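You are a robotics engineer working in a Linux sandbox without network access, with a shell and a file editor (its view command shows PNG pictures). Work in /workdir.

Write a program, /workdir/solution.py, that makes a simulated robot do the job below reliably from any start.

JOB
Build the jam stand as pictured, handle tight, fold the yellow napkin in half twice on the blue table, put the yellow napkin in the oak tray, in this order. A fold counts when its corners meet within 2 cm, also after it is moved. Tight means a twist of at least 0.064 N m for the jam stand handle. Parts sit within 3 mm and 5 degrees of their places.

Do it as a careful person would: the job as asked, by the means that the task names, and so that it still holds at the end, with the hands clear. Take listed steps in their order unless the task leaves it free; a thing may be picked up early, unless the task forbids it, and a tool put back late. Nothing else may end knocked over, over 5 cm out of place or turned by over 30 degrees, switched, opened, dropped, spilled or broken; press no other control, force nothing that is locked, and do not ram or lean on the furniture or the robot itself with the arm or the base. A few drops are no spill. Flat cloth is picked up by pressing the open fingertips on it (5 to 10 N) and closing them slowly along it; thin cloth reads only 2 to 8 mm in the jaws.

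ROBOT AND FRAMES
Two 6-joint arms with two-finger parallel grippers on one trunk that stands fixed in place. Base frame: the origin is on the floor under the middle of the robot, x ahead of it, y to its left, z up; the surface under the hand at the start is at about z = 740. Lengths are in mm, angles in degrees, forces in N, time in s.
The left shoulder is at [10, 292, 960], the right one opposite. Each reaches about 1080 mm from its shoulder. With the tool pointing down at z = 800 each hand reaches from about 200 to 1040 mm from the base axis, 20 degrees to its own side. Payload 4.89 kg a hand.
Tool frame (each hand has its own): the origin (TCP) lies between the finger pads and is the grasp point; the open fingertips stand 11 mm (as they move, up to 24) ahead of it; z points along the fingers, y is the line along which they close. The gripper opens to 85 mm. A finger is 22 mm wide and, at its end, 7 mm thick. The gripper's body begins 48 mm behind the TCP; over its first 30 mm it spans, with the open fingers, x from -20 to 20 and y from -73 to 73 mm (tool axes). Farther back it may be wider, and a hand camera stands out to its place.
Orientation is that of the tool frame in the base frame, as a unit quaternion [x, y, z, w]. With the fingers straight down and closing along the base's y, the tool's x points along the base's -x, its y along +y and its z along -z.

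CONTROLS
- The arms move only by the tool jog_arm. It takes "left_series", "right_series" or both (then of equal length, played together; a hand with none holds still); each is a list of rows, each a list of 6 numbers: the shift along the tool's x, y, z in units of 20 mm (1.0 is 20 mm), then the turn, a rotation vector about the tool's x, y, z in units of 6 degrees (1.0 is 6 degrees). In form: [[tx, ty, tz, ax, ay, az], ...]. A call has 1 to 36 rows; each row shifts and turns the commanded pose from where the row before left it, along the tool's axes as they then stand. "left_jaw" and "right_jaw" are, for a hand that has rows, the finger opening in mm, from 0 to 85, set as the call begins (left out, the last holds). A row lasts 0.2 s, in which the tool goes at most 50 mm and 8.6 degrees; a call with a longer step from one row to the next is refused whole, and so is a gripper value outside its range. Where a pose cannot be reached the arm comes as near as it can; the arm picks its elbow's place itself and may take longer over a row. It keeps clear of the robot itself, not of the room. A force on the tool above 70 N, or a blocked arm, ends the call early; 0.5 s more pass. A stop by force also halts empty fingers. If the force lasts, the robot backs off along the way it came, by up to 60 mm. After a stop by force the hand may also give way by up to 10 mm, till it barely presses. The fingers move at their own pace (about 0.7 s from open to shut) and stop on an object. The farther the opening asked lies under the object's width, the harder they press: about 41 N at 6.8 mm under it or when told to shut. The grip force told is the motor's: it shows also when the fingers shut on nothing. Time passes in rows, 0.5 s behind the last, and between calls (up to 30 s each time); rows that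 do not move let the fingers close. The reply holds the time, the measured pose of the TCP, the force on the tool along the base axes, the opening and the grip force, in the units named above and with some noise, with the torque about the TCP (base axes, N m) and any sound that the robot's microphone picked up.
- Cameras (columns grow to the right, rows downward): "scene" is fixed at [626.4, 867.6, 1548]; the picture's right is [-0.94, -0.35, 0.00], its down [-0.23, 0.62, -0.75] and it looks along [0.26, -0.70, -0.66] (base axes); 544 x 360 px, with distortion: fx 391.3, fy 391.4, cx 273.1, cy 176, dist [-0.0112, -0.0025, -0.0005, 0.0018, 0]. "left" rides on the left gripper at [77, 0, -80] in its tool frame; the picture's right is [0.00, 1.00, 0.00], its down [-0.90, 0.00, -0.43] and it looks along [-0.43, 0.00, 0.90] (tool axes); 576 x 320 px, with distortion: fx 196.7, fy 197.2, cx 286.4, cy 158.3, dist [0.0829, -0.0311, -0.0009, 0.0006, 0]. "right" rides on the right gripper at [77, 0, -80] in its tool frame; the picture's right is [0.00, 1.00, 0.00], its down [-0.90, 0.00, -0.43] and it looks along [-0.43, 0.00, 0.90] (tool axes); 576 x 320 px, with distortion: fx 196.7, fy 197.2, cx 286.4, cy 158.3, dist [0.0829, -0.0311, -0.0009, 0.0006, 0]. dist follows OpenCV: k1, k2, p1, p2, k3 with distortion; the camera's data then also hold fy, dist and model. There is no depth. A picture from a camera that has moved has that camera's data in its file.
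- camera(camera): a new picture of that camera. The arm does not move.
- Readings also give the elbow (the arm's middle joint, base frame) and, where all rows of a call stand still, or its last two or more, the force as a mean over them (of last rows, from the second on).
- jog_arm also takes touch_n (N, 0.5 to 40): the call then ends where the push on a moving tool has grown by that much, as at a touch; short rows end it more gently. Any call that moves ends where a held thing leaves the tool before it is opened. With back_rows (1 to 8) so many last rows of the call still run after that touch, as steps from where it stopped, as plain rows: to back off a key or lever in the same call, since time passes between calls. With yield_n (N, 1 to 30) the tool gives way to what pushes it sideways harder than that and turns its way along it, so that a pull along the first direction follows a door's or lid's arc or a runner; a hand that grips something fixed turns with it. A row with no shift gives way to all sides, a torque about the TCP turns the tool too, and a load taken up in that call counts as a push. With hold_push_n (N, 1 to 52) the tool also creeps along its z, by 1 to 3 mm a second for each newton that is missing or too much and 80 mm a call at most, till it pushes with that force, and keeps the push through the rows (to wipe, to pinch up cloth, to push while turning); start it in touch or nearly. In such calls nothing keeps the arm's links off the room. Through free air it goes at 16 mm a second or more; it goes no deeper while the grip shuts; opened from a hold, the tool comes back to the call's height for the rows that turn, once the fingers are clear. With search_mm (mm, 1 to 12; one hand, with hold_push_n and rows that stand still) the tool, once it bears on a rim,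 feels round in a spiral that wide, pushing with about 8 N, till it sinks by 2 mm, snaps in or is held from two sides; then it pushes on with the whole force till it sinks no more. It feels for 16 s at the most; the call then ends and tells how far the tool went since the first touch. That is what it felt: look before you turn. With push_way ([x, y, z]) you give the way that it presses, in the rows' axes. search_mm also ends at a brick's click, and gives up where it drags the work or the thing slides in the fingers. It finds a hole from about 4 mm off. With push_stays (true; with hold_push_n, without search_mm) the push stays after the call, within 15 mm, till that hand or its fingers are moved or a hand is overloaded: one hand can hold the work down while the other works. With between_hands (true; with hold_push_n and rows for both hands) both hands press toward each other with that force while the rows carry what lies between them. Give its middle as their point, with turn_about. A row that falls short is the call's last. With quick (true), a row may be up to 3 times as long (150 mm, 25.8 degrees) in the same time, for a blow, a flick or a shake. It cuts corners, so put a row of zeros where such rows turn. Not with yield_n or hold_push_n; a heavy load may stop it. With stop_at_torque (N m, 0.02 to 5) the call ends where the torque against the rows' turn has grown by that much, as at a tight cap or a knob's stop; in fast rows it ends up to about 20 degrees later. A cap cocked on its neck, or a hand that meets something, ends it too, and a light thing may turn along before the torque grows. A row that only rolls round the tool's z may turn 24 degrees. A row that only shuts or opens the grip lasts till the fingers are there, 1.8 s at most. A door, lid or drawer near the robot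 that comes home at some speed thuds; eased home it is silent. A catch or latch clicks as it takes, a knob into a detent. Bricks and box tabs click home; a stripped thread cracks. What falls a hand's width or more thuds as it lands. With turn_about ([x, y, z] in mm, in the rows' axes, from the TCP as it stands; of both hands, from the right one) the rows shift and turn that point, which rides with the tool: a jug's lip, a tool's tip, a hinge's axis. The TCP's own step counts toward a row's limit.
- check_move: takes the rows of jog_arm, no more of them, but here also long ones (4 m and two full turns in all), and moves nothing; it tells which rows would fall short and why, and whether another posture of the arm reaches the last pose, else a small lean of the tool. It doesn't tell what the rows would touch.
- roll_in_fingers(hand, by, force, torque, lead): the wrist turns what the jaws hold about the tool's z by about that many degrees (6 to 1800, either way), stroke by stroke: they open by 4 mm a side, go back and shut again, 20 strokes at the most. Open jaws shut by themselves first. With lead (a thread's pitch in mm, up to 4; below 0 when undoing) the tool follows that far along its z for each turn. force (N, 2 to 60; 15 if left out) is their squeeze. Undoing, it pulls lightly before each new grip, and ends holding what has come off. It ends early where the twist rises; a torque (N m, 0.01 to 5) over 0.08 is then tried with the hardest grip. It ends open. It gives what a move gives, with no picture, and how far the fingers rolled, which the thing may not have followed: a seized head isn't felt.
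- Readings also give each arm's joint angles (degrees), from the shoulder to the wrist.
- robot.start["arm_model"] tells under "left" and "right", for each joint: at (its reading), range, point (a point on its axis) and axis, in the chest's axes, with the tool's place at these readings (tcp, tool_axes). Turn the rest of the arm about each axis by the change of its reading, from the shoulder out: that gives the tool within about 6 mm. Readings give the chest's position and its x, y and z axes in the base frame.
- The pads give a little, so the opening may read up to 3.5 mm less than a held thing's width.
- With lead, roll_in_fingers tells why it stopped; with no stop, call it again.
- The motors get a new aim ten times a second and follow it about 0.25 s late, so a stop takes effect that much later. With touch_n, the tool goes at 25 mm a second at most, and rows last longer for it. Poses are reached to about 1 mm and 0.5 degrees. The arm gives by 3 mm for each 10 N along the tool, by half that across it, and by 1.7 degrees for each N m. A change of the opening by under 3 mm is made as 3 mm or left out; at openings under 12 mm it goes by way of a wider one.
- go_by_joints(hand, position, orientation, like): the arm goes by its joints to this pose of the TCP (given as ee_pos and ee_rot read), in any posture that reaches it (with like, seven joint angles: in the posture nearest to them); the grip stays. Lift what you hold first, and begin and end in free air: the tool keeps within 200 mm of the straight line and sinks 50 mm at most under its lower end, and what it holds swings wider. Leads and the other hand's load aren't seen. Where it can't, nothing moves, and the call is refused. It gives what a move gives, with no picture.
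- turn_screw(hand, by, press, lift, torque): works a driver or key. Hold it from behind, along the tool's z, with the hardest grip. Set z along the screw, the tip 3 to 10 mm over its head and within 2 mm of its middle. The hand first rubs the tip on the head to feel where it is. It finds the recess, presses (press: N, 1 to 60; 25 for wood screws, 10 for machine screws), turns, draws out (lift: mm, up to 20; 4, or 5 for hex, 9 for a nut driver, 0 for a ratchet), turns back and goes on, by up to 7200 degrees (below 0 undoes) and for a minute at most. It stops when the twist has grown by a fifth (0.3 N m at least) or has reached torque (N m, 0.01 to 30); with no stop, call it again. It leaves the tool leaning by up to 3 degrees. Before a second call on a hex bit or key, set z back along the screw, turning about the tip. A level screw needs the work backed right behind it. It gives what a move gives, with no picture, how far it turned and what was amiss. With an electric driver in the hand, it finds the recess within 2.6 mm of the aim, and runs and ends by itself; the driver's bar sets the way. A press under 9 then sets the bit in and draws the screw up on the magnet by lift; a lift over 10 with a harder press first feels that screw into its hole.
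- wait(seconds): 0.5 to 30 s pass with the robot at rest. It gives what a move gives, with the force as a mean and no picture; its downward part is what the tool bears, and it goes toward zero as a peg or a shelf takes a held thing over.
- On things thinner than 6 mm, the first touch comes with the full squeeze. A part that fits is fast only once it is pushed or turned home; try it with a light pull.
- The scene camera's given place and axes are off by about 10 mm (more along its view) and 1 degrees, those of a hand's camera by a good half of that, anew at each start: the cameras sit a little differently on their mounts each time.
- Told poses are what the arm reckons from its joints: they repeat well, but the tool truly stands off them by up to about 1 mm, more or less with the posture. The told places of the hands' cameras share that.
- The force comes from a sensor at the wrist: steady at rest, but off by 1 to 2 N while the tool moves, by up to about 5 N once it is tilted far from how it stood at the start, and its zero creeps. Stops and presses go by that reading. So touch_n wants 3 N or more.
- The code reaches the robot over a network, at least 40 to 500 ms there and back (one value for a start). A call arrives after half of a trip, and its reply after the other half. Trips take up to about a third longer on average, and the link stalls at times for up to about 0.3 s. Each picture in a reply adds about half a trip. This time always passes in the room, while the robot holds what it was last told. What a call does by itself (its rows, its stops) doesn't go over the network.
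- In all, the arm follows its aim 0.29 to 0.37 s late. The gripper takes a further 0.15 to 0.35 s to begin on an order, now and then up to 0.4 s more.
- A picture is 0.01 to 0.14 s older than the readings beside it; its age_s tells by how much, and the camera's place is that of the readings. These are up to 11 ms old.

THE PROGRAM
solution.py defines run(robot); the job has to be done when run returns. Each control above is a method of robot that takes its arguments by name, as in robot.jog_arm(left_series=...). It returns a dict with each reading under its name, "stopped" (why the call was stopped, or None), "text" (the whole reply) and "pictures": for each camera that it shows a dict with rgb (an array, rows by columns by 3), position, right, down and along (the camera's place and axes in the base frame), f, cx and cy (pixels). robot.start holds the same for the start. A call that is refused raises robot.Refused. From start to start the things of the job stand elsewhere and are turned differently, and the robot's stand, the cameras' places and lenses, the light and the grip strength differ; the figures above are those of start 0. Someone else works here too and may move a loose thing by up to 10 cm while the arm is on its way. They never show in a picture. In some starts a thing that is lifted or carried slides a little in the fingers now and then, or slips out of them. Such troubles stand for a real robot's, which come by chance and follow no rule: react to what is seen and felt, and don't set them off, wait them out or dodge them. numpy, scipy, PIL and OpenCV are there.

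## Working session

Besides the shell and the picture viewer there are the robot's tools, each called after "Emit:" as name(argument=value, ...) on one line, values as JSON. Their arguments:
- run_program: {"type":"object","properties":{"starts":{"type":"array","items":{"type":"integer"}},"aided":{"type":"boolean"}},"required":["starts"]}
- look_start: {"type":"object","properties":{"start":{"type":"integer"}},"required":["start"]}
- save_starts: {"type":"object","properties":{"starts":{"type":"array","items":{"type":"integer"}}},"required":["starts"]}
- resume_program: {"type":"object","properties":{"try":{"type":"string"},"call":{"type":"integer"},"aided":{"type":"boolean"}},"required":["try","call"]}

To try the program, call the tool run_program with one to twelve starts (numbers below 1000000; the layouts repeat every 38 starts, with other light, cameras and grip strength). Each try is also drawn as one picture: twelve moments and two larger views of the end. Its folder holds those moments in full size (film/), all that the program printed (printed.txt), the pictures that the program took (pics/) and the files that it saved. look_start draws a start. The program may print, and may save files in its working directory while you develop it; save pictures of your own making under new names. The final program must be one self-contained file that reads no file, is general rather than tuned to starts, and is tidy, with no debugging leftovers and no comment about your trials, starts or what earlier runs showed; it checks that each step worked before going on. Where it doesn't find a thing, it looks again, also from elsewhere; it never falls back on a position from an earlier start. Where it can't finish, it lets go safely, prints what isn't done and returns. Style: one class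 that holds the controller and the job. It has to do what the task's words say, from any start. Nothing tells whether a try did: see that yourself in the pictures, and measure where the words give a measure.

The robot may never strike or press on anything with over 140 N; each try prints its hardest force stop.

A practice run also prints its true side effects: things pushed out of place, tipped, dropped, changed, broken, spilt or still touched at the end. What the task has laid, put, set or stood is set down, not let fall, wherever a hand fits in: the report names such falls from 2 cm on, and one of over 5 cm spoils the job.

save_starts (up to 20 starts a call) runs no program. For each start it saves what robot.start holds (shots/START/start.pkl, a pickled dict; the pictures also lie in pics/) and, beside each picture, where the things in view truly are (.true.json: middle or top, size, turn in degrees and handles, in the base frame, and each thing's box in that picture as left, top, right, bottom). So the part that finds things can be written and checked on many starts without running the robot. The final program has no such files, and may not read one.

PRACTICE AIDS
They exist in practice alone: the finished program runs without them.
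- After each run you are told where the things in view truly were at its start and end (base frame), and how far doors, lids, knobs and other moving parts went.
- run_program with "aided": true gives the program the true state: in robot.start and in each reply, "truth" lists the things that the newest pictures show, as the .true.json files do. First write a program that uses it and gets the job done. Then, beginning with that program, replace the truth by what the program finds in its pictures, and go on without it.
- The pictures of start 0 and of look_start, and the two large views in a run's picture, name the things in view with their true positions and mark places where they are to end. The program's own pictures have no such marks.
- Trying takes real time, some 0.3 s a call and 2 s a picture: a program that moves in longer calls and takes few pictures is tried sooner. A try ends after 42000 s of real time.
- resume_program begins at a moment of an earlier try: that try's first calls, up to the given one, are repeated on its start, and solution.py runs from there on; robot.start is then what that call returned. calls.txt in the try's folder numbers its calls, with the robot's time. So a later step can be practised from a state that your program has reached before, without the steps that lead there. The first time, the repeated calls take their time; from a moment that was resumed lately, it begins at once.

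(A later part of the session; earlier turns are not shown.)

Emit:
run_program(starts=[2000,2001,2002,2003,2004,2005,2006,2007,2008,2009,2010,2011])

```text
start 2000: the program ran to its end; ended at 497 s after 206 calls; force stops 0; side effects: none; picture: runs/033_start2000/film.png
truly, at the start (base frame, mm): jam stand base middle [676.0, -272.0, 755.0], turned -89.0 degrees; marmalade pot middle [817.0, -197.0, 770.0], turned -103.0 degrees; jam pot lid middle [920.0, -274.0, 754.0], turned -124.0 degrees; raspberry jam pot middle [780.0, -317.0, 770.0], turned -84.0 degrees; jam pot lid middle [947.0, -402.0, 754.0], turned -105.0 degrees; jam spoon middle [801.0, -457.0, 804.0], turned -104.0 degrees; jam spoon middle [852.0, -469.0, 804.0], turned -104.0 degrees; jam stand handle middle [1067.0, -205.0, 751.0], turned 175.0 degrees; yellow napkin middle [835.0, 25.0, 741.0], its own corners [[637.0, 177.0, 741.0], [679.0, -172.0, 741.0], [1034.0, -129.0, 741.0], [991.0, 221.0, 741.0]], 99% lying open; blue table top [960.0, 20.0, 740.0], turned -90.0 degrees; napkin tray top [902.0, 364.0, 745.0], turned -87.0 degrees
truly, at the end (base frame, mm): jam stand base middle [677.0, -272.0, 755.0], turned -89.0 degrees; marmalade pot middle [676.0, -219.0, 783.0], turned -146.0 degrees; jam pot lid middle [676.0, -219.0, 821.0], turned -166.0 degrees; raspberry jam pot middle [678.0, -326.0, 783.0], turned -37.0 degrees; jam pot lid middle [679.0, -325.0, 821.0], turned 1.0 degrees; jam spoon middle [708.0, -272.0, 804.0], turned -89.0 degrees; jam spoon middle [645.0, -273.0, 804.0], turned -88.0 degrees; jam stand handle middle [677.0, -272.0, 820.0], turned -58.0 degrees; yellow napkin middle [893.0, 380.0, 747.0], its own corners [[980.0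, 466.0, 746.0], [972.0, 465.0, 748.0], [973.0, 465.0, 749.0], [979.0, 468.0, 746.0]], 25% lying open; blue table top [960.0, 20.0, 740.0], turned -90.0 degrees; napkin tray top [902.0, 364.0, 745.0], turned -87.0 degrees; spoon block middle [827.0, -463.0, 751.0], turned -104.0 degrees; oak tray middle [902.0, 364.0, 757.0], turned -87.0 degrees
The jam stand is built, and the napkin lies folded in the tray.

start 2001: the program ran to its end; ended at 562 s after 204 calls; force stops 0; side effects: none; picture: runs/033_start2001/film.png
truly, at the start (base frame, mm): jam stand base middle [688.0, -285.0, 755.0], turned -86.0 degrees; marmalade pot middle [848.0, -191.0, 770.0], turned -78.0 degrees; jam pot lid middle [950.0, -192.0, 754.0], turned -118.0 degrees; raspberry jam pot middle [785.0, -313.0, 770.0], turned -89.0 degrees; jam pot lid middle [953.0, -389.0, 754.0], turned -76.0 degrees; jam spoon middle [760.0, -450.0, 804.0], turned -67.0 degrees; jam spoon middle [808.0, -430.0, 804.0], turned -67.0 degrees; jam stand handle middle [1042.0, -276.0, 751.0], turned 175.0 degrees; yellow napkin middle [835.0, 25.0, 741.0], its own corners [[637.0, 177.0, 741.0], [679.0, -172.0, 741.0], [1034.0, -129.0, 741.0], [991.0, 221.0, 741.0]], 99% lying open; blue table top [960.0, 20.0, 740.0], turned -90.0 degrees; napkin tray top [910.0, 413.0, 745.0], turned -83.0 degrees; spoon block middle [784.0, -440.0, 751.0], turned -67.0 degrees; oak tray middle [910.0, 413.0, 757.0], turned -83.0 degrees
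truly, at the end (base frame, mm): jam stand base middle [688.0, -286.0, 755.0], turned -86.0 degrees; marmalade pot middle [683.0, -233.0, 783.0], turned -118.0 degrees; jam pot lid middle [683.0, -233.0, 821.0], turned -174.0 degrees; raspberry jam pot middle [692.0, -339.0, 783.0], turned -39.0 degrees; jam pot lid middle [691.0, -339.0, 821.0], turned -27.0 degrees; jam spoon middle [719.0, -284.0, 804.0], turned -86.0 degrees; jam spoon middle [655.0, -288.0, 804.0], turned -86.0 degrees; jam stand handle middle [688.0, -286.0, 820.0], turned -37.0 degrees; yellow napkin middle [905.0, 422.0, 748.0], its own corners [[976.0, 518.0, 747.0], [977.0, 517.0, 747.0], [978.0, 517.0, 753.0], [977.0, 519.0, 746.0]], 25% lying open; blue table top [960.0, 20.0, 740.0], turned -90.0 degrees; napkin tray top [910.0, 413.0, 745.0], turned -83.0 degrees; spoon block middle [784.0, -440.0, 751.0], turned -67.0 degrees; oak tray middle [910.0, 413.0, 757.0], turned -83.0 degrees
The jam stand is built, and the napkin lies folded in the tray.

start 2002: the program ran to its end; ended at 529 s after 204 calls; force stops 0; side effects: none; picture: runs/033_start2002/film.png
truly, at the start (base frame, mm): jam stand base middle [701.0, -286.0, 755.0], turned -88.0 degrees; marmalade pot middle [842.0, -196.0, 770.0], turned -85.0 degrees; jam pot lid middle [914.0, -285.0, 754.0], turned -86.0 degrees; raspberry jam pot middle [798.0, -344.0, 770.0], turned -88.0 degrees; jam pot lid middle [899.0, -364.0, 754.0], turned -90.0 degrees; jam spoon middle [783.0, -450.0, 804.0], turned -83.0 degrees; jam spoon middle [835.0, -444.0, 804.0], turned -83.0 degrees; jam stand handle middle [986.0, -272.0, 751.0], turned -167.0 degrees; yellow napkin middle [835.0, 25.0, 741.0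], its own corners [[637.0, 177.0, 741.0], [679.0, -172.0, 741.0], [1034.0, -129.0, 741.0], [991.0, 221.0, 741.0]], 99% lying open; blue table top [960.0, 20.0, 740.0], turned -90.0 degrees; napkin tray top [919.0, 419.0, 745.0], turned -107.0 degrees
truly, at the end (base frame, mm): jam stand base middle [700.0, -287.0, 755.0], turned -89.0 degrees; marmalade pot middle [699.0, -233.0, 783.0], turned -128.0 degrees; jam pot lid middle [702.0, -341.0, 821.0], turned -40.0 degrees; raspberry jam pot middle [702.0, -341.0, 783.0], turned -42.0 degrees; jam pot lid middle [700.0, -234.0, 821.0], turned -133.0 degrees; jam spoon middle [732.0, -286.0, 804.0], turned -89.0 degrees; jam spoon middle [668.0, -288.0, 804.0], turned -89.0 degrees; jam stand handle middle [700.0, -287.0, 820.0], turned -33.0 degrees; yellow napkin middle [920.0, 441.0, 748.0], its own corners [[1028.0, 495.0, 747.0], [1028.0, 484.0, 748.0], [1028.0, 482.0, 749.0], [1029.0, 496.0, 746.0]], 26% lying open; blue table top [960.0, 20.0, 740.0], turned -90.0 degrees; napkin tray top [919.0, 419.0, 745.0], turned -107.0 degrees; spoon block middle [809.0, -447.0, 751.0], turned -83.0 degrees
The jam stand is built, and the napkin lies folded in the tray.

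start 2003: the program ran to its end; ended at 597 s after 215 calls; force stops 0; side effects: none; picture: runs/033_start2003/film.png
truly, at the start (base frame, mm): jam stand base middle [664.0, -319.0, 755.0], turned -91.0 degrees; marmalade pot middle [786.0, -247.0, 770.0], turned -85.0 degrees; jam pot lid middle [885.0, -192.0, 754.0], turned -109.0 degrees; raspberry jam pot middle [789.0, -335.0, 770.0], turned -77.0 degrees; jam pot lid middle [880.0, -304.0, 754.0], turned -95.0 degrees; jam spoon middle [826.0, -436.0, 804.0], turned -98.0 degrees; jam spoon middle [878.0, -443.0, 804.0], turned -98.0 degrees; jam stand handle middle [979.0, -317.0, 751.0], turned -148.0 degrees; yellow napkin middle [835.0, 25.0, 741.0], its own corners [[637.0, 177.0, 741.0], [679.0, -172.0, 741.0], [1034.0, -129.0, 741.0], [991.0, 221.0, 741.0]], 99% lying open; blue table top [960.0, 20.0, 740.0], turned -90.0 degrees; napkin tray top [932.0, 404.0, 745.0], turned -89.0 degrees; spoon block middle [852.0, -440.0, 751.0], turned -98.0 degrees
truly, at the end (base frame, mm): jam stand base middle [663.0, -318.0, 755.0], turned -92.0 degrees; marmalade pot middle [665.0, -265.0, 783.0], turned -131.0 degrees; jam pot lid middle [661.0, -371.0, 821.0], turned -66.0 degrees; raspberry jam pot middle [661.0, -372.0, 783.0], turned -34.0 degrees; jam pot lid middle [664.0, -266.0, 821.0], turned -141.0 degrees; jam spoon middle [695.0, -320.0, 804.0], turned -92.0 degrees; jam spoon middle [631.0, -317.0, 804.0], turned -92.0 degrees; jam stand handle middle [663.0, -318.0, 820.0], turned -35.0 degrees; yellow napkin middle [929.0, 415.0, 748.0], its own corners [[1015.0, 503.0, 747.0], [1008.0, 501.0, 748.0], [1008.0, 501.0, 750.0], [1015.0, 504.0, 746.0]], 26%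 lying open; blue table top [960.0, 20.0, 740.0], turned -90.0 degrees; napkin tray top [932.0, 404.0, 745.0], turned -89.0 degrees; spoon block middle [852.0, -440.0, 751.0], turned -98.0 degrees
The jam stand is built, and the napkin lies folded in the tray.

start 2004: the program ran to its end; ended at 536 s after 208 calls; force stops 0; side effects: none; picture: runs/033_start2004/film.png
truly, at the start (base frame, mm): jam stand base middle [675.0, -317.0, 755.0], turned -93.0 degrees; marmalade pot middle [851.0, -198.0, 770.0], turned -97.0 degrees; jam pot lid middle [870.0, -289.0, 754.0], turned -89.0 degrees; raspberry jam pot middle [773.0, -346.0, 770.0], turned -88.0 degrees; jam pot lid middle [949.0, -334.0, 754.0], turned -87.0 degrees; jam spoon middle [810.0, -446.0, 804.0], turned -108.0 degrees; jam spoon middle [860.0, -462.0, 804.0], turned -108.0 degrees; jam stand handle middle [1017.0, -272.0, 751.0], turned -171.0 degrees; yellow napkin middle [835.0, 25.0, 741.0], its own corners [[637.0, 177.0, 741.0], [679.0, -172.0, 741.0], [1034.0, -129.0, 741.0], [991.0, 221.0, 741.0]], 99% lying open; blue table top [960.0, 20.0, 740.0], turned -90.0 degrees; napkin tray top [904.0, 393.0, 745.0], turned -100.0 degrees; spoon block middle [835.0, -454.0, 751.0], turned -108.0 degrees; oak tray middle [904.0, 393.0, 757.0], turned -100.0 degrees
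truly, at the end (base frame, mm): jam stand base middle [675.0, -318.0, 755.0], turned -94.0 degrees; marmalade pot middle [678.0, -265.0, 783.0], turned -146.0 degrees; jam pot lid middle [677.0, -265.0, 821.0], turned -138.0 degrees; raspberry jam pot middle [671.0, -371.0, 783.0], turned -46.0 degrees; jam pot lid middle [671.0, -370.0, 821.0], turned -46.0 degrees; jam spoon middle [706.0, -320.0, 804.0], turned -94.0 degrees; jam spoon middle [643.0, -316.0, 804.0], turned -94.0 degrees; jam stand handle middle [675.0, -318.0, 820.0], turned -33.0 degrees; yellow napkin middle [902.0, 405.0, 747.0], its own corners [[1004.0, 473.0, 747.0], [996.0, 475.0, 748.0], [996.0, 474.0, 749.0], [1004.0, 473.0, 746.0]], 26% lying open; blue table top [960.0, 20.0, 740.0], turned -90.0 degrees; napkin tray top [904.0, 393.0, 745.0], turned -100.0 degrees; spoon block middle [835.0, -454.0, 751.0], turned -108.0 degrees; oak tray middle [904.0, 393.0, 757.0], turned -100.0 degrees
The jam stand is built, and the napkin lies folded in the tray.

start 2005: the program ran to its end; ended at 593 s after 214 calls; force stops 0; side effects: none; picture: runs/033_start2005/film.png
truly, at the start (base frame, mm): jam stand base middle [681.0, -335.0, 755.0], turned -99.0 degrees; marmalade pot middle [822.0, -193.0, 770.0], turned -104.0 degrees; jam pot lid middle [901.0, -289.0, 754.0], turned -106.0 degrees; raspberry jam pot middle [806.0, -305.0, 770.0], turned -93.0 degrees; jam pot lid middle [938.0, -411.0, 754.0], turned -113.0 degrees; jam spoon middle [788.0, -445.0, 804.0], turned -75.0 degrees; jam spoon middle [839.0, -432.0, 804.0], turned -75.0 degrees; jam stand handle middle [1039.0, -230.0, 751.0], turned 161.0 degrees; yellow napkin middle [835.0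, 25.0, 741.0], its own corners [[637.0, 177.0, 741.0], [679.0, -172.0, 741.0], [1034.0, -129.0, 741.0], [991.0, 221.0, 741.0]], 99% lying open; blue table top [960.0, 20.0, 740.0], turned -90.0 degrees; napkin tray top [879.0, 435.0, 745.0], turned -81.0 degrees; spoon block middle [814.0, -439.0, 751.0], turned -75.0 degrees
truly, at the end (base frame, mm): jam stand base middle [681.0, -334.0, 755.0], turned -100.0 degrees; marmalade pot middle [691.0, -280.0, 783.0], turned -159.0 degrees; jam pot lid middle [691.0, -281.0, 821.0], turned -161.0 degrees; raspberry jam pot middle [672.0, -387.0, 783.0], turned -58.0 degrees; jam pot lid middle [673.0, -387.0, 821.0], turned -78.0 degrees; jam spoon middle [713.0, -339.0, 804.0], turned -100.0 degrees; jam spoon middle [649.0, -329.0, 804.0], turned -100.0 degrees; jam stand handle middle [681.0, -334.0, 820.0], turned -42.0 degrees; yellow napkin middle [681.0, 142.0, 744.0], its own corners [[580.0, 198.0, 740.0], [658.0, 265.0, 741.0], [590.0, 227.0, 739.0], [580.0, 204.0, 738.0]], 28% lying open; blue table top [960.0, 20.0, 740.0], turned -90.0 degrees; napkin tray top [879.0, 435.0, 745.0], turned -81.0 degrees; spoon block middle [814.0, -439.0, 751.0], turned -75.0 degrees; oak tray middle [879.0, 435.0, 757.0], turned -81.0 degrees
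Not done: laying the napkin in the tray (the corners of the napkin are not all in the jaws).

start 2006: the program ran to its end; ended at 500 s after 210 calls; force stops 0; side effects: none; picture: runs/033_start2006/film.png
truly, at the start (base frame, mm): jam stand base middle [679.0, -302.0, 755.0], turned -93.0 degrees; marmalade pot middle [800.0, -234.0, 770.0], turned -84.0 degrees; jam pot lid middle [897.0, -285.0, 754.0], turned -109.0 degrees; raspberry jam pot middle [803.0, -331.0, 770.0], turned -84.0 degrees; jam pot lid middle [951.0, -395.0, 754.0], turned -92.0 degrees; jam spoon middle [797.0, -455.0, 804.0], turned -74.0 degrees; jam spoon middle [847.0, -441.0, 804.0], turned -74.0 degrees; jam stand handle middle [1028.0, -241.0, 751.0], turned -151.0 degrees; yellow napkin middle [835.0, 25.0, 741.0], its own corners [[637.0, 177.0, 741.0], [679.0, -172.0, 741.0], [1034.0, -129.0, 741.0], [991.0, 221.0, 741.0]], 99% lying open; blue table top [960.0, 20.0, 740.0], turned -90.0 degrees; napkin tray top [918.0, 399.0, 745.0], turned -106.0 degrees; spoon block middle [822.0, -448.0, 751.0], turned -74.0 degrees
truly, at the end (base frame, mm): jam stand base middle [679.0, -301.0, 755.0], turned -93.0 degrees; marmalade pot middle [681.0, -248.0, 783.0], turned -133.0 degrees; jam pot lid middle [681.0, -248.0, 821.0], turned -158.0 degrees; raspberry jam pot middle [675.0, -354.0, 783.0], turned -41.0 degrees; jam pot lid middle [675.0, -354.0, 821.0], turned -65.0 degrees; jam spoon middle [710.0, -303.0, 804.0], turned -93.0 degrees; jam spoon middle [647.0, -299.0, 804.0], turned -93.0 degrees; jam stand handle middle [679.0, -301.0, 820.0], turned -44.0 degrees; yellow napkin middle [916.0, 405.0, 747.0], its own corners [[1022.0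, 465.0, 747.0], [1016.0, 466.0, 748.0], [1015.0, 466.0, 749.0], [1023.0, 465.0, 746.0]], 26% lying open; blue table top [960.0, 20.0, 740.0], turned -90.0 degrees; napkin tray top [918.0, 399.0, 745.0], turned -106.0 degrees; spoon block middle [822.0, -448.0, 751.0], turned -74.0 degrees; oak tray middle [918.0, 399.0, 757.0], turned -106.0 degrees
The jam stand is built, and the napkin lies folded in the tray.

start 2007: the program ran to its end; ended at 514 s after 213 calls; force stops 0; side effects: none; picture: runs/033_start2007/film.png
truly, at the start (base frame, mm): jam stand base middle [682.0, -317.0, 755.0], turned -95.0 degrees; marmalade pot middle [799.0, -213.0, 770.0], turned -93.0 degrees; jam pot lid middle [893.0, -269.0, 754.0], turned -84.0 degrees; raspberry jam pot middle [785.0, -324.0, 770.0], turned -101.0 degrees; jam pot lid middle [961.0, -383.0, 754.0], turned -111.0 degrees; jam spoon middle [866.0, -470.0, 804.0], turned -82.0 degrees; jam spoon middle [918.0, -463.0, 804.0], turned -82.0 degrees; jam stand handle middle [1032.0, -249.0, 751.0], turned 152.0 degrees; yellow napkin middle [835.0, 25.0, 741.0], its own corners [[637.0, 177.0, 741.0], [679.0, -172.0, 741.0], [1034.0, -129.0, 741.0], [991.0, 221.0, 741.0]], 99% lying open; blue table top [960.0, 20.0, 740.0], turned -90.0 degrees; napkin tray top [880.0, 383.0, 745.0], turned -83.0 degrees; spoon block middle [892.0, -466.0, 751.0], turned -82.0 degrees
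truly, at the end (base frame, mm): jam stand base middle [681.0, -318.0, 755.0], turned -94.0 degrees; marmalade pot middle [685.0, -265.0, 783.0], turned -141.0 degrees; jam pot lid middle [685.0, -265.0, 821.0], turned -134.0 degrees; raspberry jam pot middle [677.0, -371.0, 783.0], turned -60.0 degrees; jam pot lid middle [678.0, -371.0, 821.0], turned -41.0 degrees; jam spoon middle [713.0, -320.0, 804.0], turned -94.0 degrees; jam spoon middle [649.0, -315.0, 804.0], turned -94.0 degrees; jam stand handle middle [681.0, -318.0, 820.0], turned -34.0 degrees; yellow napkin middle [874.0, 395.0, 747.0], its own corners [[955.0, 486.0, 747.0], [952.0, 487.0, 748.0], [951.0, 486.0, 749.0], [955.0, 487.0, 746.0]], 26% lying open; blue table top [960.0, 20.0, 740.0], turned -90.0 degrees; napkin tray top [880.0, 383.0, 745.0], turned -83.0 degrees; oak tray middle [880.0, 383.0, 757.0], turned -83.0 degrees; spoon block middle [892.0, -466.0, 751.0], turned -82.0 degrees
The jam stand is built, and the napkin lies folded in the tray.

start 2008: the program ran to its end; ended at 491 s after 200 calls; force stops 0; side effects: none; picture: runs/033_start2008/film.png
truly, at the start (base frame, mm): jam stand base middle [697.0, -280.0, 755.0], turned -86.0 degrees; marmalade pot middle [875.0, -188.0, 770.0], turned -95.0 degrees; jam pot lid middle [880.0, -280.0, 754.0], turned -90.0 degrees; raspberry jam pot middle [808.0, -302.0, 770.0], turned -92.0 degrees; jam pot lid middle [938.0, -398.0, 754.0], turned -104.0 degrees; jam spoon middle [738.0, -450.0, 804.0], turned -91.0 degrees; jam spoon middle [790.0, -451.0, 804.0], turned -91.0 degrees; jam stand handle middle [967.0, -279.0, 751.0], turned -154.0 degrees; yellow napkin middle [835.0, 25.0,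 741.0], its own corners [[637.0, 177.0, 741.0], [679.0, -172.0, 741.0], [1034.0, -129.0, 741.0], [991.0, 221.0, 741.0]], 99% lying open; blue table top [960.0, 20.0, 740.0], turned -90.0 degrees; napkin tray top [810.0, 402.0, 745.0], turned -82.0 degrees; oak tray middle [810.0, 402.0, 757.0], turned -82.0 degrees; spoon block middle [764.0, -450.0, 751.0], turned -91.0 degrees
truly, at the end (base frame, mm): jam stand base middle [697.0, -281.0, 755.0], turned -86.0 degrees; marmalade pot middle [694.0, -227.0, 783.0], turned -136.0 degrees; jam pot lid middle [695.0, -228.0, 821.0], turned -131.0 degrees; raspberry jam pot middle [701.0, -334.0, 783.0], turned -43.0 degrees; jam pot lid middle [701.0, -334.0, 821.0], turned -55.0 degrees; jam spoon middle [729.0, -279.0, 804.0], turned -86.0 degrees; jam spoon middle [665.0, -283.0, 804.0], turned -86.0 degrees; jam stand handle middle [697.0, -281.0, 820.0], turned -34.0 degrees; yellow napkin middle [801.0, 414.0, 747.0], its own corners [[883.0, 506.0, 746.0], [875.0, 505.0, 747.0], [873.0, 506.0, 749.0], [882.0, 507.0, 746.0]], 26% lying open; blue table top [960.0, 20.0, 740.0], turned -90.0 degrees; napkin tray top [810.0, 402.0, 745.0], turned -82.0 degrees; spoon block middle [764.0, -450.0, 751.0], turned -91.0 degrees; oak tray middle [810.0, 402.0, 757.0], turned -82.0 degrees
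The jam stand is built, and the napkin lies folded in the tray.

start 2009: the program ran to its end; ended at 532 s after 204 calls; force stops 0; side effects: none; picture: runs/033_start2009/film.png
truly, at the start (base frame, mm): jam stand base middle [683.0, -275.0, 755.0], turned -88.0 degrees; marmalade pot middle [807.0, -204.0, 770.0], turned -94.0 degrees; jam pot lid middle [954.0, -267.0, 754.0], turned -53.0 degrees; raspberry jam pot middle [794.0, -284.0, 770.0], turned -83.0 degrees; jam pot lid middle [928.0, -368.0, 754.0], turned -88.0 degrees; jam spoon middle [817.0, -450.0, 804.0], turned -104.0 degrees; jam spoon middle [868.0, -463.0, 804.0], turned -104.0 degrees; jam stand handle middle [1044.0, -214.0, 751.0], turned -159.0 degrees; yellow napkin middle [835.0, 25.0, 741.0], its own corners [[637.0, 177.0, 741.0], [679.0, -172.0, 741.0], [1034.0, -129.0, 741.0], [991.0, 221.0, 741.0]], 99% lying open; blue table top [960.0, 20.0, 740.0], turned -90.0 degrees; napkin tray top [913.0, 417.0, 745.0], turned -91.0 degrees; spoon block middle [843.0, -456.0, 751.0], turned -104.0 degrees
truly, at the end (base frame, mm): jam stand base middle [682.0, -276.0, 755.0], turned -88.0 degrees; marmalade pot middle [680.0, -222.0, 783.0], turned -122.0 degrees; jam pot lid middle [685.0, -329.0, 821.0], turned -7.0 degrees; raspberry jam pot middle [685.0, -330.0, 783.0], turned -36.0 degrees; jam pot lid middle [680.0, -223.0, 821.0], turned -131.0 degrees; jam spoon middle [714.0, -275.0, 804.0], turned -88.0 degrees; jam spoon middle [650.0, -277.0, 804.0], turned -88.0 degrees; jam stand handle middle [682.0, -276.0, 820.0], turned -43.0 degrees; yellow napkin middle [908.0, 424.0, 747.0], its own corners [[1000.0, 505.0, 747.0], [987.0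, 506.0, 748.0], [987.0, 506.0, 750.0], [1000.0, 505.0, 746.0]], 26% lying open; blue table top [960.0, 20.0, 740.0], turned -90.0 degrees; napkin tray top [913.0, 417.0, 745.0], turned -91.0 degrees; spoon block middle [843.0, -456.0, 751.0], turned -104.0 degrees
The jam stand is built, and the napkin lies folded in the tray.

start 2010: the program ran to its end; ended at 554 s after 222 calls; force stops 0; side effects: none; picture: runs/033_start2010/film.png
truly, at the start (base frame, mm): jam stand base middle [699.0, -288.0, 755.0], turned -89.0 degrees; marmalade pot middle [800.0, -220.0, 770.0], turned -82.0 degrees; jam pot lid middle [887.0, -229.0, 754.0], turned -107.0 degrees; raspberry jam pot middle [806.0, -306.0, 770.0], turned -84.0 degrees; jam pot lid middle [927.0, -354.0, 754.0], turned -76.0 degrees; jam spoon middle [877.0, -440.0, 804.0], turned -113.0 degrees; jam spoon middle [925.0, -461.0, 804.0], turned -113.0 degrees; jam stand handle middle [1027.0, -271.0, 751.0], turned -166.0 degrees; yellow napkin middle [835.0, 25.0, 741.0], its own corners [[637.0, 177.0, 741.0], [679.0, -172.0, 741.0], [1034.0, -129.0, 741.0], [991.0, 221.0, 741.0]], 99% lying open; blue table top [960.0, 20.0, 740.0], turned -90.0 degrees; napkin tray top [925.0, 399.0, 745.0], turned -110.0 degrees; spoon block middle [901.0, -450.0, 751.0], turned -113.0 degrees
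truly, at the end (base frame, mm): jam stand base middle [698.0, -287.0, 755.0], turned -88.0 degrees; marmalade pot middle [697.0, -234.0, 783.0], turned -124.0 degrees; jam pot lid middle [697.0, -234.0, 821.0], turned -150.0 degrees; raspberry jam pot middle [700.0, -341.0, 783.0], turned -37.0 degrees; jam pot lid middle [700.0, -341.0, 821.0], turned 1.0 degrees; jam spoon middle [730.0, -286.0, 804.0], turned -88.0 degrees; jam spoon middle [666.0, -288.0, 804.0], turned -87.0 degrees; jam stand handle middle [698.0, -287.0, 820.0], turned -41.0 degrees; yellow napkin middle [927.0, 417.0, 747.0], its own corners [[1037.0, 465.0, 747.0], [1035.0, 453.0, 748.0], [1034.0, 454.0, 749.0], [1039.0, 465.0, 746.0]], 26% lying open; blue table top [960.0, 20.0, 740.0], turned -90.0 degrees; napkin tray top [925.0, 399.0, 745.0], turned -110.0 degrees; spoon block middle [901.0, -450.0, 751.0], turned -113.0 degrees
The jam stand is built, and the napkin lies folded in the tray.

start 2011: the program ran to its end; ended at 663 s after 217 calls; force stops 0; side effects: jam spoon2 on the floor; picture: runs/033_start2011/film.png
truly, at the start (base frame, mm): jam stand base middle [688.0, -279.0, 755.0], turned -98.0 degrees; marmalade pot middle [835.0, -202.0, 770.0], turned -91.0 degrees; jam pot lid middle [878.0, -296.0, 754.0], turned -91.0 degrees; raspberry jam pot middle [796.0, -336.0, 770.0], turned -104.0 degrees; jam pot lid middle [947.0, -411.0, 754.0], turned -97.0 degrees; jam spoon middle [823.0, -434.0, 804.0], turned -93.0 degrees; jam spoon middle [875.0, -436.0, 804.0], turned -93.0 degrees; jam stand handle middle [963.0, -286.0, 751.0], turned -157.0 degrees; yellow napkin middle [835.0, 25.0, 741.0], its own corners [[637.0, 177.0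, 741.0], [679.0, -172.0, 741.0], [1034.0, -129.0, 741.0], [991.0, 221.0, 741.0]], 99% lying open; blue table top [960.0, 20.0, 740.0], turned -90.0 degrees; napkin tray top [784.0, 410.0, 745.0], turned -97.0 degrees; spoon block middle [849.0, -435.0, 751.0], turned -93.0 degrees; oak tray middle [784.0, 410.0, 757.0], turned -97.0 degrees
truly, at the end (base frame, mm): jam stand base middle [687.0, -279.0, 755.0], turned -98.0 degrees; marmalade pot middle [695.0, -226.0, 783.0], turned -143.0 degrees; jam pot lid middle [694.0, -226.0, 821.0], turned -142.0 degrees; raspberry jam pot middle [680.0, -332.0, 783.0], turned -68.0 degrees; jam pot lid middle [680.0, -331.0, 821.0], turned -75.0 degrees; jam spoon middle [719.0, -284.0, 804.0], turned -100.0 degrees; jam spoon middle [564.0, -31.0, 6.0], turned 41.0 degrees; jam stand handle middle [687.0, -279.0, 820.0], turned -30.0 degrees; yellow napkin middle [835.0, 25.0, 741.0], its own corners [[637.0, 177.0, 741.0], [679.0, -172.0, 741.0], [1034.0, -129.0, 741.0], [991.0, 221.0, 741.0]], 99% lying open; blue table top [960.0, 20.0, 740.0], turned -90.0 degrees; napkin tray top [784.0, 410.0, 745.0], turned -97.0 degrees; oak tray middle [784.0, 410.0, 757.0], turned -97.0 degrees; spoon block middle [849.0, -435.0, 751.0], turned -93.0 degrees
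Not done: building the jam stand, the first fold, the second fold, laying the napkin in the tray (the spoon is not in the jaws).
```

```bash
cd /workdir; cat dev/lg.sh; grep -n -A200 'fold_once' runs/033_start2005/log.txt | grep -v -e 'FIT' | cut -c1-220 | tail -75
```

```text
#!/bin/bash
# compact log: lg.sh RUN START
grep -vE "^   (AT|SITS)|withdraw|^[0-9]+ LOOK|travel<survey" /workdir/runs/$1_start$2/log.txt | sed -e 's/; the commanded pose.*//' -e 's/stopped in row/stop/' -e 's/the force on the tool changed by as much as was asked/T/' -e 's/touch_down<seat<fit_part/td/' -e 's/<fit_part//' -e 's/(right hand)//' -e 's/ moved \[[^]]*\]//' -e 's/ R [0-9.]* / /' | tr -s ' ' | cut -c1-150
261:159 LOOK left calibrate<fold_once
262:160 L 460.2 calibrate<fold_once [761.8, 112.2, 922.3] F [-0.2, 0.7, 0.1] w 85.1 0.1  
263:161 LOOK left calibrate<fold_once
264:162 L 464.1 calibrate<fold_once [741.8, 71.2, 862.0] F [0.2, 0.2, 0.2] w 85.1 0.0  
265:163 LOOK left calibrate<fold_once
266:164 L 468.0 calibrate<fold_once [771.8, 32.0, 881.6] F [0.3, -1.7, -0.4] w 85.1 0.0  
267:165 LOOK left calibrate<fold_once
268:166 L 471.9 calibrate<fold_once [752.3, 81.3, 1001.6] F [-0.1, -0.8, -0.1] w 85.1 0.0  
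269-   MOUNT [ 3.3 -6.1 -6.1  0.5 -0.   0.2]
270-   CLOTH (array([835.3,  25. , 742. ]), 6.7, array([357.3, 347. ]), np.True_)
271:167 L 478.2 fold_once [817.0, 182.9, 955.6] F [0.3, -0.7, 0.4] w 85.1 0.0  
272:167 R 478.2 fold_once [853.3, -131.3, 955.4] F [0.1, -0.6, 0.4] w 85.1 0.0  
273:168 LOOK left fold_once
274:169 LOOK right fold_once
275-   CLOTH (array([837.1,  24. , 742. ]), 7.7, array([355.3, 346.3]), np.False_)
276-   CLOTH (array([836.3,  26.4, 742. ]), 7.3, array([353.6, 346.1]), np.False_)
277-   CLOTH (array([838. ,  22.8, 742. ]), 6.8, array([351.9, 345.5]), np.False_)
278:170 L 482.7 pinch_up<fold_once [814.7, 185.8, 766.7] F [-0.1, -0.3, 0.4] w 42.5 0.0  
279:170 R 482.7 pinch_up<fold_once [858.8, -136.2, 766.1] F [0.3, -0.1, 0.4] w 42.5 0.0  
280:171 L 484.5 pinch_up<fold_once [815.1, 185.6, 763.3] F [-0.7, -0.54, 6.17] w 42.9 1.3  
281:171 R 484.5 pinch_up<fold_once [859.3, -136.5, 762.9] F [-0.87, -0.09, 6.37] w 42.9 1.1  
282:172 L 487.8 pinch_up<fold_once [815.2, 185.6, 765.5] F [0.57, 0.55, 8.97] w 6.4 0.0  
283:172 R 487.8 pinch_up<fold_once [859.0, -136.0, 765.2] F [0.44, -0.03, 7.53] w 6.4 0.1  
284:173 L 489.8 pinch_up<fold_once [814.9, 185.6, 765.4] F [-0.22, -0.15, 7.94] w 2.0 35.7  
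285:173 R 489.8 pinch_up<fold_once [859.3, -135.9, 765.0] F [0.03, -0.04, 6.9] w 2.0 35.4  
286:174 L 491.6 pinch_up<fold_once [815.0, 185.9, 778.4] F [-0.1, 0.0, -0.9] w 2.0 36.2  
287:174 R 491.6 pinch_up<fold_once [858.2, -137.3, 778.0] F [0.4, -0.2, -0.2] w 2.0 35.7  
288:175 L 496.7 fold_once [573.8, 186.9, 951.6] F [0.5, -0.5, -0.1] w 2.0 35.9  
289:175 R 496.7 fold_once [573.9, -137.8, 950.8] F [0.4, 0.1, -0.3] w 2.0 35.5  
290:176 L 502.3 fold_once [758.6, 187.2, 772.5] F [-0.4, -0.1, 1.0] w 2.0 36.0  
291:176 R 502.3 fold_once [758.3, -138.3, 771.8] F [0.5, -0.7, 1.1] w 2.0 35.9  
292:177 L 504.4 fold_once [758.6, 187.1, 772.6] F [-0.19, 0.0, 0.49] w 24.9 0.0  
293:178 L 506.4 fold_once [759.3, 186.7, 862.5] F [0.5, -0.5, 0.1] w 24.9 0.1  
294:179 L 510.1 look_at_napkin<fold_once [746.6, 84.9, 950.4] F [0.1, 0.2, 0.5] w 84.7 0.0  
295:180 LOOK left look_at_napkin<fold_once
296-   CLOTH (array([680.2,  20.6, 742. ]), 0.0, array([159.1, 356.1]), np.True_)
297-181 L 515.1 fold_again [560.2, 50.9, 829.5] F [0.0, -1.3, 1.0] w 62.0 0.2  
298-182 L 518.5 take_at_edge<fold_again [589.8, -144.8, 751.8] F [-0.4, -1.5, 1.2] w 62.0 0.0  
299-183 L 520.5 take_at_edge<fold_again [594.0, -145.0, 752.0] F [-0.8, -1.6, 1.2] w 62.0 0.5 stopped in row 5 (left hand): the force on the tool changed by as much as was asked; the commanded pose now li 
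300-184 L 522.2 take_at_edge<fold_again [591.3, -144.8, 761.4] F [0.0, -1.1, 0.6] w 62.0 0.0  
301-185 L 524.4 take_at_edge<fold_again [575.4, -144.5, 751.4] F [0.9, -0.7, 1.8] w 2.0 38.9  
302-186 L 525.7 take_at_edge<fold_again [575.4, -144.5, 751.4] F [0.67, -0.92, 1.47] w 2.0 39.0  
303-187 L 533.5 fold_again [578.4, 189.8, 761.8] F [6.5, -1.2, 1.2] w 1.5 39.1  
304-187 R 533.5 fold_again [731.6, 182.2, 774.9] F [-8.5, -1.7, 3.5] w 2.0 35.7  
305-188 L 536.1 fold_again [578.5, 190.0, 761.8] F [1.09, -1.24, 1.25] w 13.6 0.1  
306-189 L 539.0 fold_again [527.1, 188.1, 822.4] F [0.5, -1.4, -0.1] w 13.6 0.0  
307-190 R 541.3 fold_again [733.8, 181.6, 772.7] F [-0.55, 0.26, 0.57] w 21.6 0.0  
308-191 R 544.5 fold_again [693.4, 121.5, 873.4] F [-0.2, 0.2, 0.1] w 22.0 0.0  
309-192 R 548.2 look_at_napkin<fold_again [731.2, 90.4, 954.1] F [0.0, -0.2, 0.2] w 85.1 0.0  
310-193 LOOK right look_at_napkin<fold_again
311-   CLOTH (array([692.2, 148.1, 742. ]), 0.0, array([183.3, 206.1]), np.True_)
312-194 R 551.5 find_tray<lay_in_tray [816.2, 83.0, 1091.7] F [-0.7, 0.7, 0.0] w 85.1 0.0  
313-195 LOOK right find_tray<lay_in_tray
314-   TRAY [879.7 437.1 740.    9.4] 
315-196 L 553.9 lay_in_tray [528.7, 211.3, 820.6] F [-0.5, -1.7, 0.8] w 49.5 0.0  
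316-197 L 556.1 take_at_edge<lay_in_tray [587.0, 212.0, 752.3] F [-0.8, -1.6, 1.1] w 61.6 0.0  
317-198 L 558.4 take_at_edge<lay_in_tray [594.0, 211.1, 752.4] F [-1.5, -1.4, 1.0] w 61.6 0.2 stopped in row 7 (left hand): the force on the tool changed by as much as was asked; the commanded pose now li 
318-199 L 560.1 take_at_edge<lay_in_tray [588.7, 211.4, 761.8] F [0.1, -1.3, 0.6] w 61.6 0.0  
319-200 L 562.3 take_at_edge<lay_in_tray [573.6, 211.4, 752.5] F [0.6, -1.1, 2.6] w 1.5 38.8  
320-201 L 563.6 take_at_edge<lay_in_tray [573.6, 211.4, 752.4] F [0.7, -1.06, 2.71] w 1.5 38.5  
321-202 L 565.8 take_at_edge<lay_in_tray [573.7, 211.3, 751.5] F [0.16, -1.4, 1.43] w 29.7 0.1  
322-203 L 567.9 take_at_edge<lay_in_tray [549.5, 210.9, 752.9] F [-0.1, -1.3, 1.5] w 61.6 0.1  
323-204 L 569.8 take_at_edge<lay_in_tray [591.4, 211.2, 761.3] F [-0.3, -0.8, 0.6] w 61.6 0.0  
324-205 L 572.0 take_at_edge<lay_in_tray [575.3, 211.3, 752.8] F [0.4, -1.2, 3.6] w 2.0 38.6  
325-206 L 573.4 take_at_edge<lay_in_tray [575.3, 211.3, 752.8] F [0.38, -0.97, 3.57] w 2.0 39.0  
326-207 L 575.6 take_at_edge<lay_in_tray [575.0, 211.3, 751.9] F [0.02, -1.1, 1.4] w 29.9 0.0  
327-208 L 577.7 take_at_edge<lay_in_tray [549.8, 211.7, 752.7] F [-0.6, -1.1, 1.2] w 62.0 0.1  
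328-HITCH Hitch('the corners of the napkin are not all in the jaws')
329-209 L 579.8 withdraw<recover [549.8, 211.7, 752.7] F [-0.31, -1.15, 1.22] w 75.9 0.0  
330-210 L 583.3 withdraw<recover [512.8, 211.6, 1000.8] F [0.1, -1.4, 0.1] w 75.9 0.1  
331-211 L 587.0 withdraw<recover [580.2, 329.8, 1040.5] F [0.4, -0.3, -0.4] w 75.9 0.1  
332-212 R 588.6 withdraw<recover [816.2, 83.0, 1091.6] F [-1.12, -0.14, -0.15] w 85.1 0.0  
333-213 R 590.5 withdraw<recover [812.8, 56.7, 1131.4] F [-0.38, -0.09, -0.06] w 85.1 0.1  
334-214 R 593.1 withdraw<recover [579.7, -329.8, 1039.7] F [0.6, 0.0, -0.2] w 85.1 0.0  
335-END 593.1
```

```bash
cd /workdir; grep -n 'HITCH\|SITS base (.spoon' runs/033_start2011/log.txt | cut -c1-200; n=$(grep -n 'stance' runs/033_start2011/log.txt | head -1 | cut -d: -f1); tail -n +$n runs/033_start2011/log.txt | cut -c1-200 | head -120
```

```text
210:   SITS base ('spoon', (32, 0, 6)) True
225:HITCH Hitch('stopped in row 27 (right hand): the held thing left the tool; the commanded pose is now the measured one')
232:   SITS base ('spoon', (-32, 0, 6)) False
240:   SITS base ('spoon', (-32, 0, 6)) False
248:   SITS base ('spoon', (-32, 0, 6)) False
256:   SITS base ('spoon', (-32, 0, 6)) False
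264:   SITS base ('spoon', (-32, 0, 6)) False
272:   SITS base ('spoon', (-32, 0, 6)) False
277:HITCH Hitch('not found: spoon')
290:   SITS base ('spoon', (-32, 0, 6)) False
298:   SITS base ('spoon', (-32, 0, 6)) False
306:   SITS base ('spoon', (-32, 0, 6)) False
314:   SITS base ('spoon', (-32, 0, 6)) False
322:   SITS base ('spoon', (-32, 0, 6)) False
327:HITCH Hitch('not found: spoon')
334:   SITS base ('spoon', (-32, 0, 6)) False
342:   SITS base ('spoon', (-32, 0, 6)) False
350:   SITS base ('spoon', (-32, 0, 6)) False
358:   SITS base ('spoon', (-32, 0, 6)) False
366:   SITS base ('spoon', (-32, 0, 6)) False
374:   SITS base ('spoon', (-32, 0, 6)) False
379:HITCH Hitch('not found: spoon')
398:   SITS base ('spoon', (-32, 0, 6)) False
406:   SITS base ('spoon', (-32, 0, 6)) False
414:   SITS base ('spoon', (-32, 0, 6)) False
422:   SITS base ('spoon', (-32, 0, 6)) False
427:HITCH Hitch('not found: spoon')
440:   SITS base ('spoon', (-32, 0, 6)) False
448:   SITS base ('spoon', (-32, 0, 6)) False
456:   SITS base ('spoon', (-32, 0, 6)) False
469:HITCH Hitch('the spoon is not in the jaws')
104 R 321.7 travel<stance<fit_part [899.7, -438.0, 892.4] F [0.57, -0.04, -0.19] w 85.2 0.1  
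105 LOOK right stance<fit_part
   FIT block [ 849.1 -434.2  740.    -3. ] moved [0.9 0.6 0.  0.2] sight 0.72 match 1.00 
106 R 325.6 travel<take_standing<fit_part [822.8, -433.0, 911.4] F [0.16, 0.33, -0.42] w 40.4 0.0  
107 LOOK right confirm<take_standing<fit_part
   FIT block [ 849.7 -434.5  740.    -3.1] moved [ 0.6 -0.3  0.  -0.1] sight 0.71 match 0.89 
108 R 329.8 come_down<take_standing<fit_part [824.0, -432.8, 852.4] F [0.1, -0.2, 0.2] w 40.4 0.1  
109 R 331.8 grip<take_standing<fit_part [824.1, -432.9, 852.7] F [0.08, -0.05, 0.4] w 23.6 40.3  
110 R 333.6 take_standing<fit_part [824.1, -433.0, 874.3] F [0.2, -0.1, -0.9] w 24.8 17.9  
111 R 338.4 travel<bring<fit_part [718.9, -282.5, 890.4] F [0.58, 0.4, -0.46] w 22.3 36.7  
112 LOOK right confirm<bring<fit_part
   FIT base [ 687.2 -277.9  740.    -8. ] moved [-0.4  0.3  0.   0. ] sight 0.43 match 1.00 
113 R 340.5 touch_down<seat<fit_part [719.2, -283.6, 877.5] F [0.6, 0.4, 0.2] w 22.3 36.4  
114 R 344.7 touch_down<seat<fit_part [719.6, -283.9, 851.3] F [1.0, 0.9, 0.5] w 22.3 36.3 stopped in row 17 (right hand): the force on the tool changed by as much as was asked; the commanded pose now 
   TOUCH -1.4
115 R 346.6 release<fit_part [719.6, -283.9, 851.3] F [0.77, 0.8, 0.07] w 37.9 0.1  
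116 R 348.5 release<fit_part [719.4, -283.5, 911.4] F [0.2, 0.3, -0.6] w 37.9 0.1  
117 R 351.8 travel<stance<straighten_spoon [795.9, -293.6, 891.9] F [1.33, 0.35, -0.33] w 85.2 0.1  
118 LOOK right stance<straighten_spoon<fit_part
   FIT base [ 687.2 -278.1  740.    -8. ] moved [-0.2 -0.1  0.   0. ] sight 0.31 match 1.00 
119 R 356.0 travel<straighten_spoon<fit_part [718.4, -282.5, 911.6] F [0.45, 0.83, -0.47] w 40.4 0.0  
120 R 359.8 come_down<straighten_spoon<fit_part [719.8, -282.5, 852.3] F [0.1, 0.4, 0.3] w 40.4 0.1  
121 R 361.8 straighten_spoon<fit_part [719.7, -282.4, 852.5] F [0.18, 0.58, 0.33] w 24.4 24.4  
122 R 363.6 straighten_spoon<fit_part [718.9, -282.7, 852.4] F [-0.2, 0.5, 3.0] w 24.4 23.9  
123 R 365.5 straighten_spoon<fit_part [718.7, -282.6, 851.9] F [0.28, 0.47, 0.45] w 40.0 0.1  
124 R 367.4 straighten_spoon<fit_part [718.5, -282.6, 911.9] F [0.2, 0.9, -0.2] w 40.0 0.1  
125 R 371.1 travel<stance<straighten_spoon [795.9, -293.2, 892.3] F [0.16, 0.43, -0.8] w 85.2 0.1  
126 LOOK right stance<straighten_spoon<fit_part
   FIT base [ 687.  -278.1  740.    -8. ] moved [-0.4 -0.1  0.   0. ] sight 0.30 match 1.00 
127 LOOK right fit_part
   FIT spoon [ 718.2 -282.4  746.    -8.8] moved [-0.7  0.1 -0.  -0.8] sight 1.00 match 0.97 
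   SITS base ('spoon', (32, 0, 6)) True
128 R 375.0 travel<survey [810.4, -339.8, 1009.9] F [0.25, 0.92, 1.03] w 85.2 0.1  
129 LOOK right survey
   AT base [ 687.2 -278.1  740.    -8. ] 
   AT block [ 848.5 -434.6  740.    -2.9] 
130 R 378.8 travel<stance<fit_part [950.8, -440.2, 891.9] F [0.08, -0.19, -0.09] w 85.2 0.1  
131 LOOK right stance<fit_part
   FIT block [ 848.6 -434.5  740.    -3.1] moved [ 0.1  0.2  0.  -0.1] sight 0.54 match 1.00 
132 R 382.6 travel<take_standing<fit_part [875.0, -435.8, 911.7] F [-0.19, 0.41, -0.18] w 40.0 0.0  
133 LOOK right confirm<take_standing<fit_part
   FIT block [ 848.7 -434.3  740.    -3.1] moved [ 0.1  0.1  0.  -0. ] sight 0.88 match 0.98 
134 R 386.7 come_down<take_standing<fit_part [875.0, -435.6, 852.1] F [0.0, 0.2, 0.3] w 40.0 0.0  
135 R 388.6 grip<take_standing<fit_part [875.0, -435.6, 852.4] F [0.26, 0.32, 0.34] w 23.6 37.9  
136 R 390.3 take_standing<fit_part [874.7, -435.6, 874.5] F [-0.5, 0.1, -0.5] w 23.6 37.9  
137 R 397.8 travel<bring<fit_part [655.5, -273.0, 890.9] F [0.88, 0.1, -0.87] w 12.8 0.0 stopped in row 27 (right hand): the held thing left the tool; the commanded pose is now the measured one 
HITCH Hitch('stopped in row 27 (right hand): the held thing left the tool; the commanded pose is now the measured one')
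138 R 399.7 withdraw<recover [655.4, -273.0, 890.8] F [0.46, -0.47, -0.02] w 27.1 0.0  
139 R 401.8 withdraw<recover [655.3, -273.2, 1000.0] F [0.3, 0.9, 0.4] w 27.1 0.1  ['heard: thud, thud']
140 R 403.2 withdraw<recover [580.0, -329.8, 1040.5] F [0.5, -0.2, -0.7] w 27.1 0.0  
141 R 407.3 travel<survey [810.2, -340.3, 1009.0] F [0.81, 0.29, 0.46] w 85.2 0.0  
142 LOOK right survey
   FIT spoon [ 654.9 -273.7  746.    -7.8] moved [0. 0. 0. 0.] sight 0.00 match 0.00 
   SITS base ('spoon', (-32, 0, 6)) False
   FIT spoon [ 822.4 -433.6  746.    -3.1] moved [0. 0. 0. 0.] sight 1.00 match 0.00 
   SITS block ('spoon', (-26, 0, 6)) False
   FIT spoon [ 874.4 -436.5  746.    -3.1] moved [0. 0. 0. 0.] sight 0.60 match 0.00 
   SITS block ('spoon', (26, 0, 6)) False
143 R 417.2 travel<survey [907.2, -398.9, 1018.2] F [0.3, 0.21, -0.2] w 85.2 0.0  
144 LOOK right survey
   FIT spoon [ 654.9 -273.7  746.    -7.8] moved [0. 0. 0. 0.] sight 0.00 match 0.00 
   SITS base ('spoon', (-32, 0, 6)) False
   FIT spoon [ 817.7 -433.6  746.    86.2] moved [-5.  -0.7  0.  89.2] sight 1.00 match 0.42 
   SITS block ('spoon', (-26, 0, 6)) False
   FIT spoon [ 867.4 -436.6  746.    89.7] moved [-7.2 -1.  -0.  92.7] sight 1.00 match 0.36 
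   SITS block ('spoon', (26, 0, 6)) False
145 R 424.3 travel<survey [786.3, -500.4, 1010.6] F [-0.18, 0.49, 0.1] w 85.2 0.1  
146 LOOK right survey
   FIT spoon [ 656.7 -275.1  746.    -7.8] moved [ 1.5 -1.6 -0.   0.1] sight 0.94 match 0.00 
   SITS base ('spoon', (-32, 0, 6)) False
   FIT spoon [ 823.  -432.4  746.    -3.4] moved [0. 0. 0. 0.] sight 1.00 match 0.00 
   SITS block ('spoon', (-26, 0, 6)) False
   FIT spoon [ 874.9 -435.5  746.    -3.4] moved [0. 0. 0. 0.] sight 1.00 match 0.00 
   SITS block ('spoon', (26, 0, 6)) False
147 R 432.4 travel<survey [888.2, -200.3, 1017.8] F [0.66, 0.54, -0.69] w 85.2 0.1  
148 LOOK right survey
   FIT spoon [ 655.2 -273.5  746.    -7.9] moved [0. 0. 0. 0.] sight 0.00 match 0.00 
   SITS base ('spoon', (-32, 0, 6)) False
   FIT spoon [ 822.6 -432.5  746.    -3.2] moved [0. 0. 0. 0.] sight 1.00 match 0.00 
   SITS block ('spoon', (-26, 0, 6)) False
   FIT spoon [ 874.5 -435.5  746.    -3.2] moved [0. 0. 0. 0.] sight 1.00 match 0.00 
   SITS block ('spoon', (26, 0, 6)) False
149 R 439.6 travel<survey [745.2, -200.3, 1010.3] F [-0.14, 0.47, 0.46] w 85.2 0.0  
150 LOOK right survey
   FIT spoon [ 651.3 -270.1  746.    -7.8] moved [-4.   3.4 -0.   0.1] sight 1.00 match 0.31 
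   SITS base ('spoon', (-32, 0, 6)) False
   FIT spoon [ 822.8 -433.6  746.    -2.8] moved [0. 0. 0. 0.] sight 1.00 match 0.00 
   SITS block ('spoon', (-26, 0, 6)) False
   FIT spoon [ 874.7 -436.2  746.    -2.8] moved [0. 0. 0. 0.] sight 0.27 match 0.00 
   SITS block ('spoon', (26, 0, 6)) False
151 R 447.1 travel<survey [806.9, -39.7, 1015.6] F [0.43, 0.71, -0.08] w 85.2 0.0  
152 LOOK right survey
   FIT spoon [ 655.2 -273.5  746.    -7.9] moved [0. 0. 0. 0.] sight 0.00 match 0.00 
   SITS base ('spoon', (-32, 0, 6)) False
   FIT spoon [ 822.2 -431.9  746.    -3.5] moved [0. 0. 0. 0.] sight 0.62 match 0.00 
   SITS block ('spoon', (-26, 0, 6)) False
   FIT spoon [ 874.1 -435.1  746.    -3.5] moved [0. 0. 0. 0.] sight 0.88 match 0.00 
   SITS block ('spoon', (26, 0, 6)) False
HITCH Hitch('not found: spoon')
153 R 453.6 withdraw<recover [806.9, -39.8, 1015.7] F [0.35, 0.6, -0.16] w 85.2 0.0  
154 R 455.3 withdraw<recover [806.9, -39.7, 1065.5] F [0.06, -0.17, -0.14] w 85.2 0.0  
155 R 458.0 withdraw<recover [579.9, -330.3, 1040.1] F [0.7, -0.5, 0.7] w 85.2 0.1  
156 R 462.2 travel<survey [908.2, -398.9, 1015.5] F [0.41, -0.03, -0.14] w 85.2 0.1  
157 LOOK right survey
   FIT spoon [ 817.8 -433.2  746.    86.6] moved [-5.1 -0.5  0.  89.7] sight 1.00 match 0.36 
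   SITS block ('spoon', (-26, 0, 6)) False
   FIT spoon [ 868.1 -436.1  746.    89.7] moved [-6.7 -0.6 -0.  92.8] sight 1.00 match 0.35 
   SITS block ('spoon', (26, 0, 6)) False
158 R 470.3 travel<survey [784.6, -500.2, 1009.3] F [-0.22, 0.95, 0.28] w 85.2 0.1  
159 LOOK right survey
   FIT spoon [ 658.9 -280.   746.    -7.8] moved [ 3.8 -6.2 -0.  -0. ] sight 0.93 match 0.00 
   SITS base ('spoon', (-32, 0, 6)) False
   FIT spoon [ 823.  -432.6  746.    -3.4] moved [0. 0. 0. 0.] sight 1.00 match 0.00 
   SITS block ('spoon', (-26, 0, 6)) False
   FIT spoon [ 874.9 -435.7  746.    -3.4] moved [0. 0. 0. 0.] sight 1.00 match 0.00 
   SITS block ('spoon', (26, 0, 6)) False
160 R 477.6 travel<survey [888.8, -200.1, 1017.9] F [1.0, 0.79, -0.21] w 85.2 0.0  
161 LOOK right survey
   FIT spoon [ 655.1 -273.8  746.    -7.8] moved [0. 0. 0. 0.] sight 0.00 match 0.00 
   SITS base ('spoon', (-32, 0, 6)) False
```

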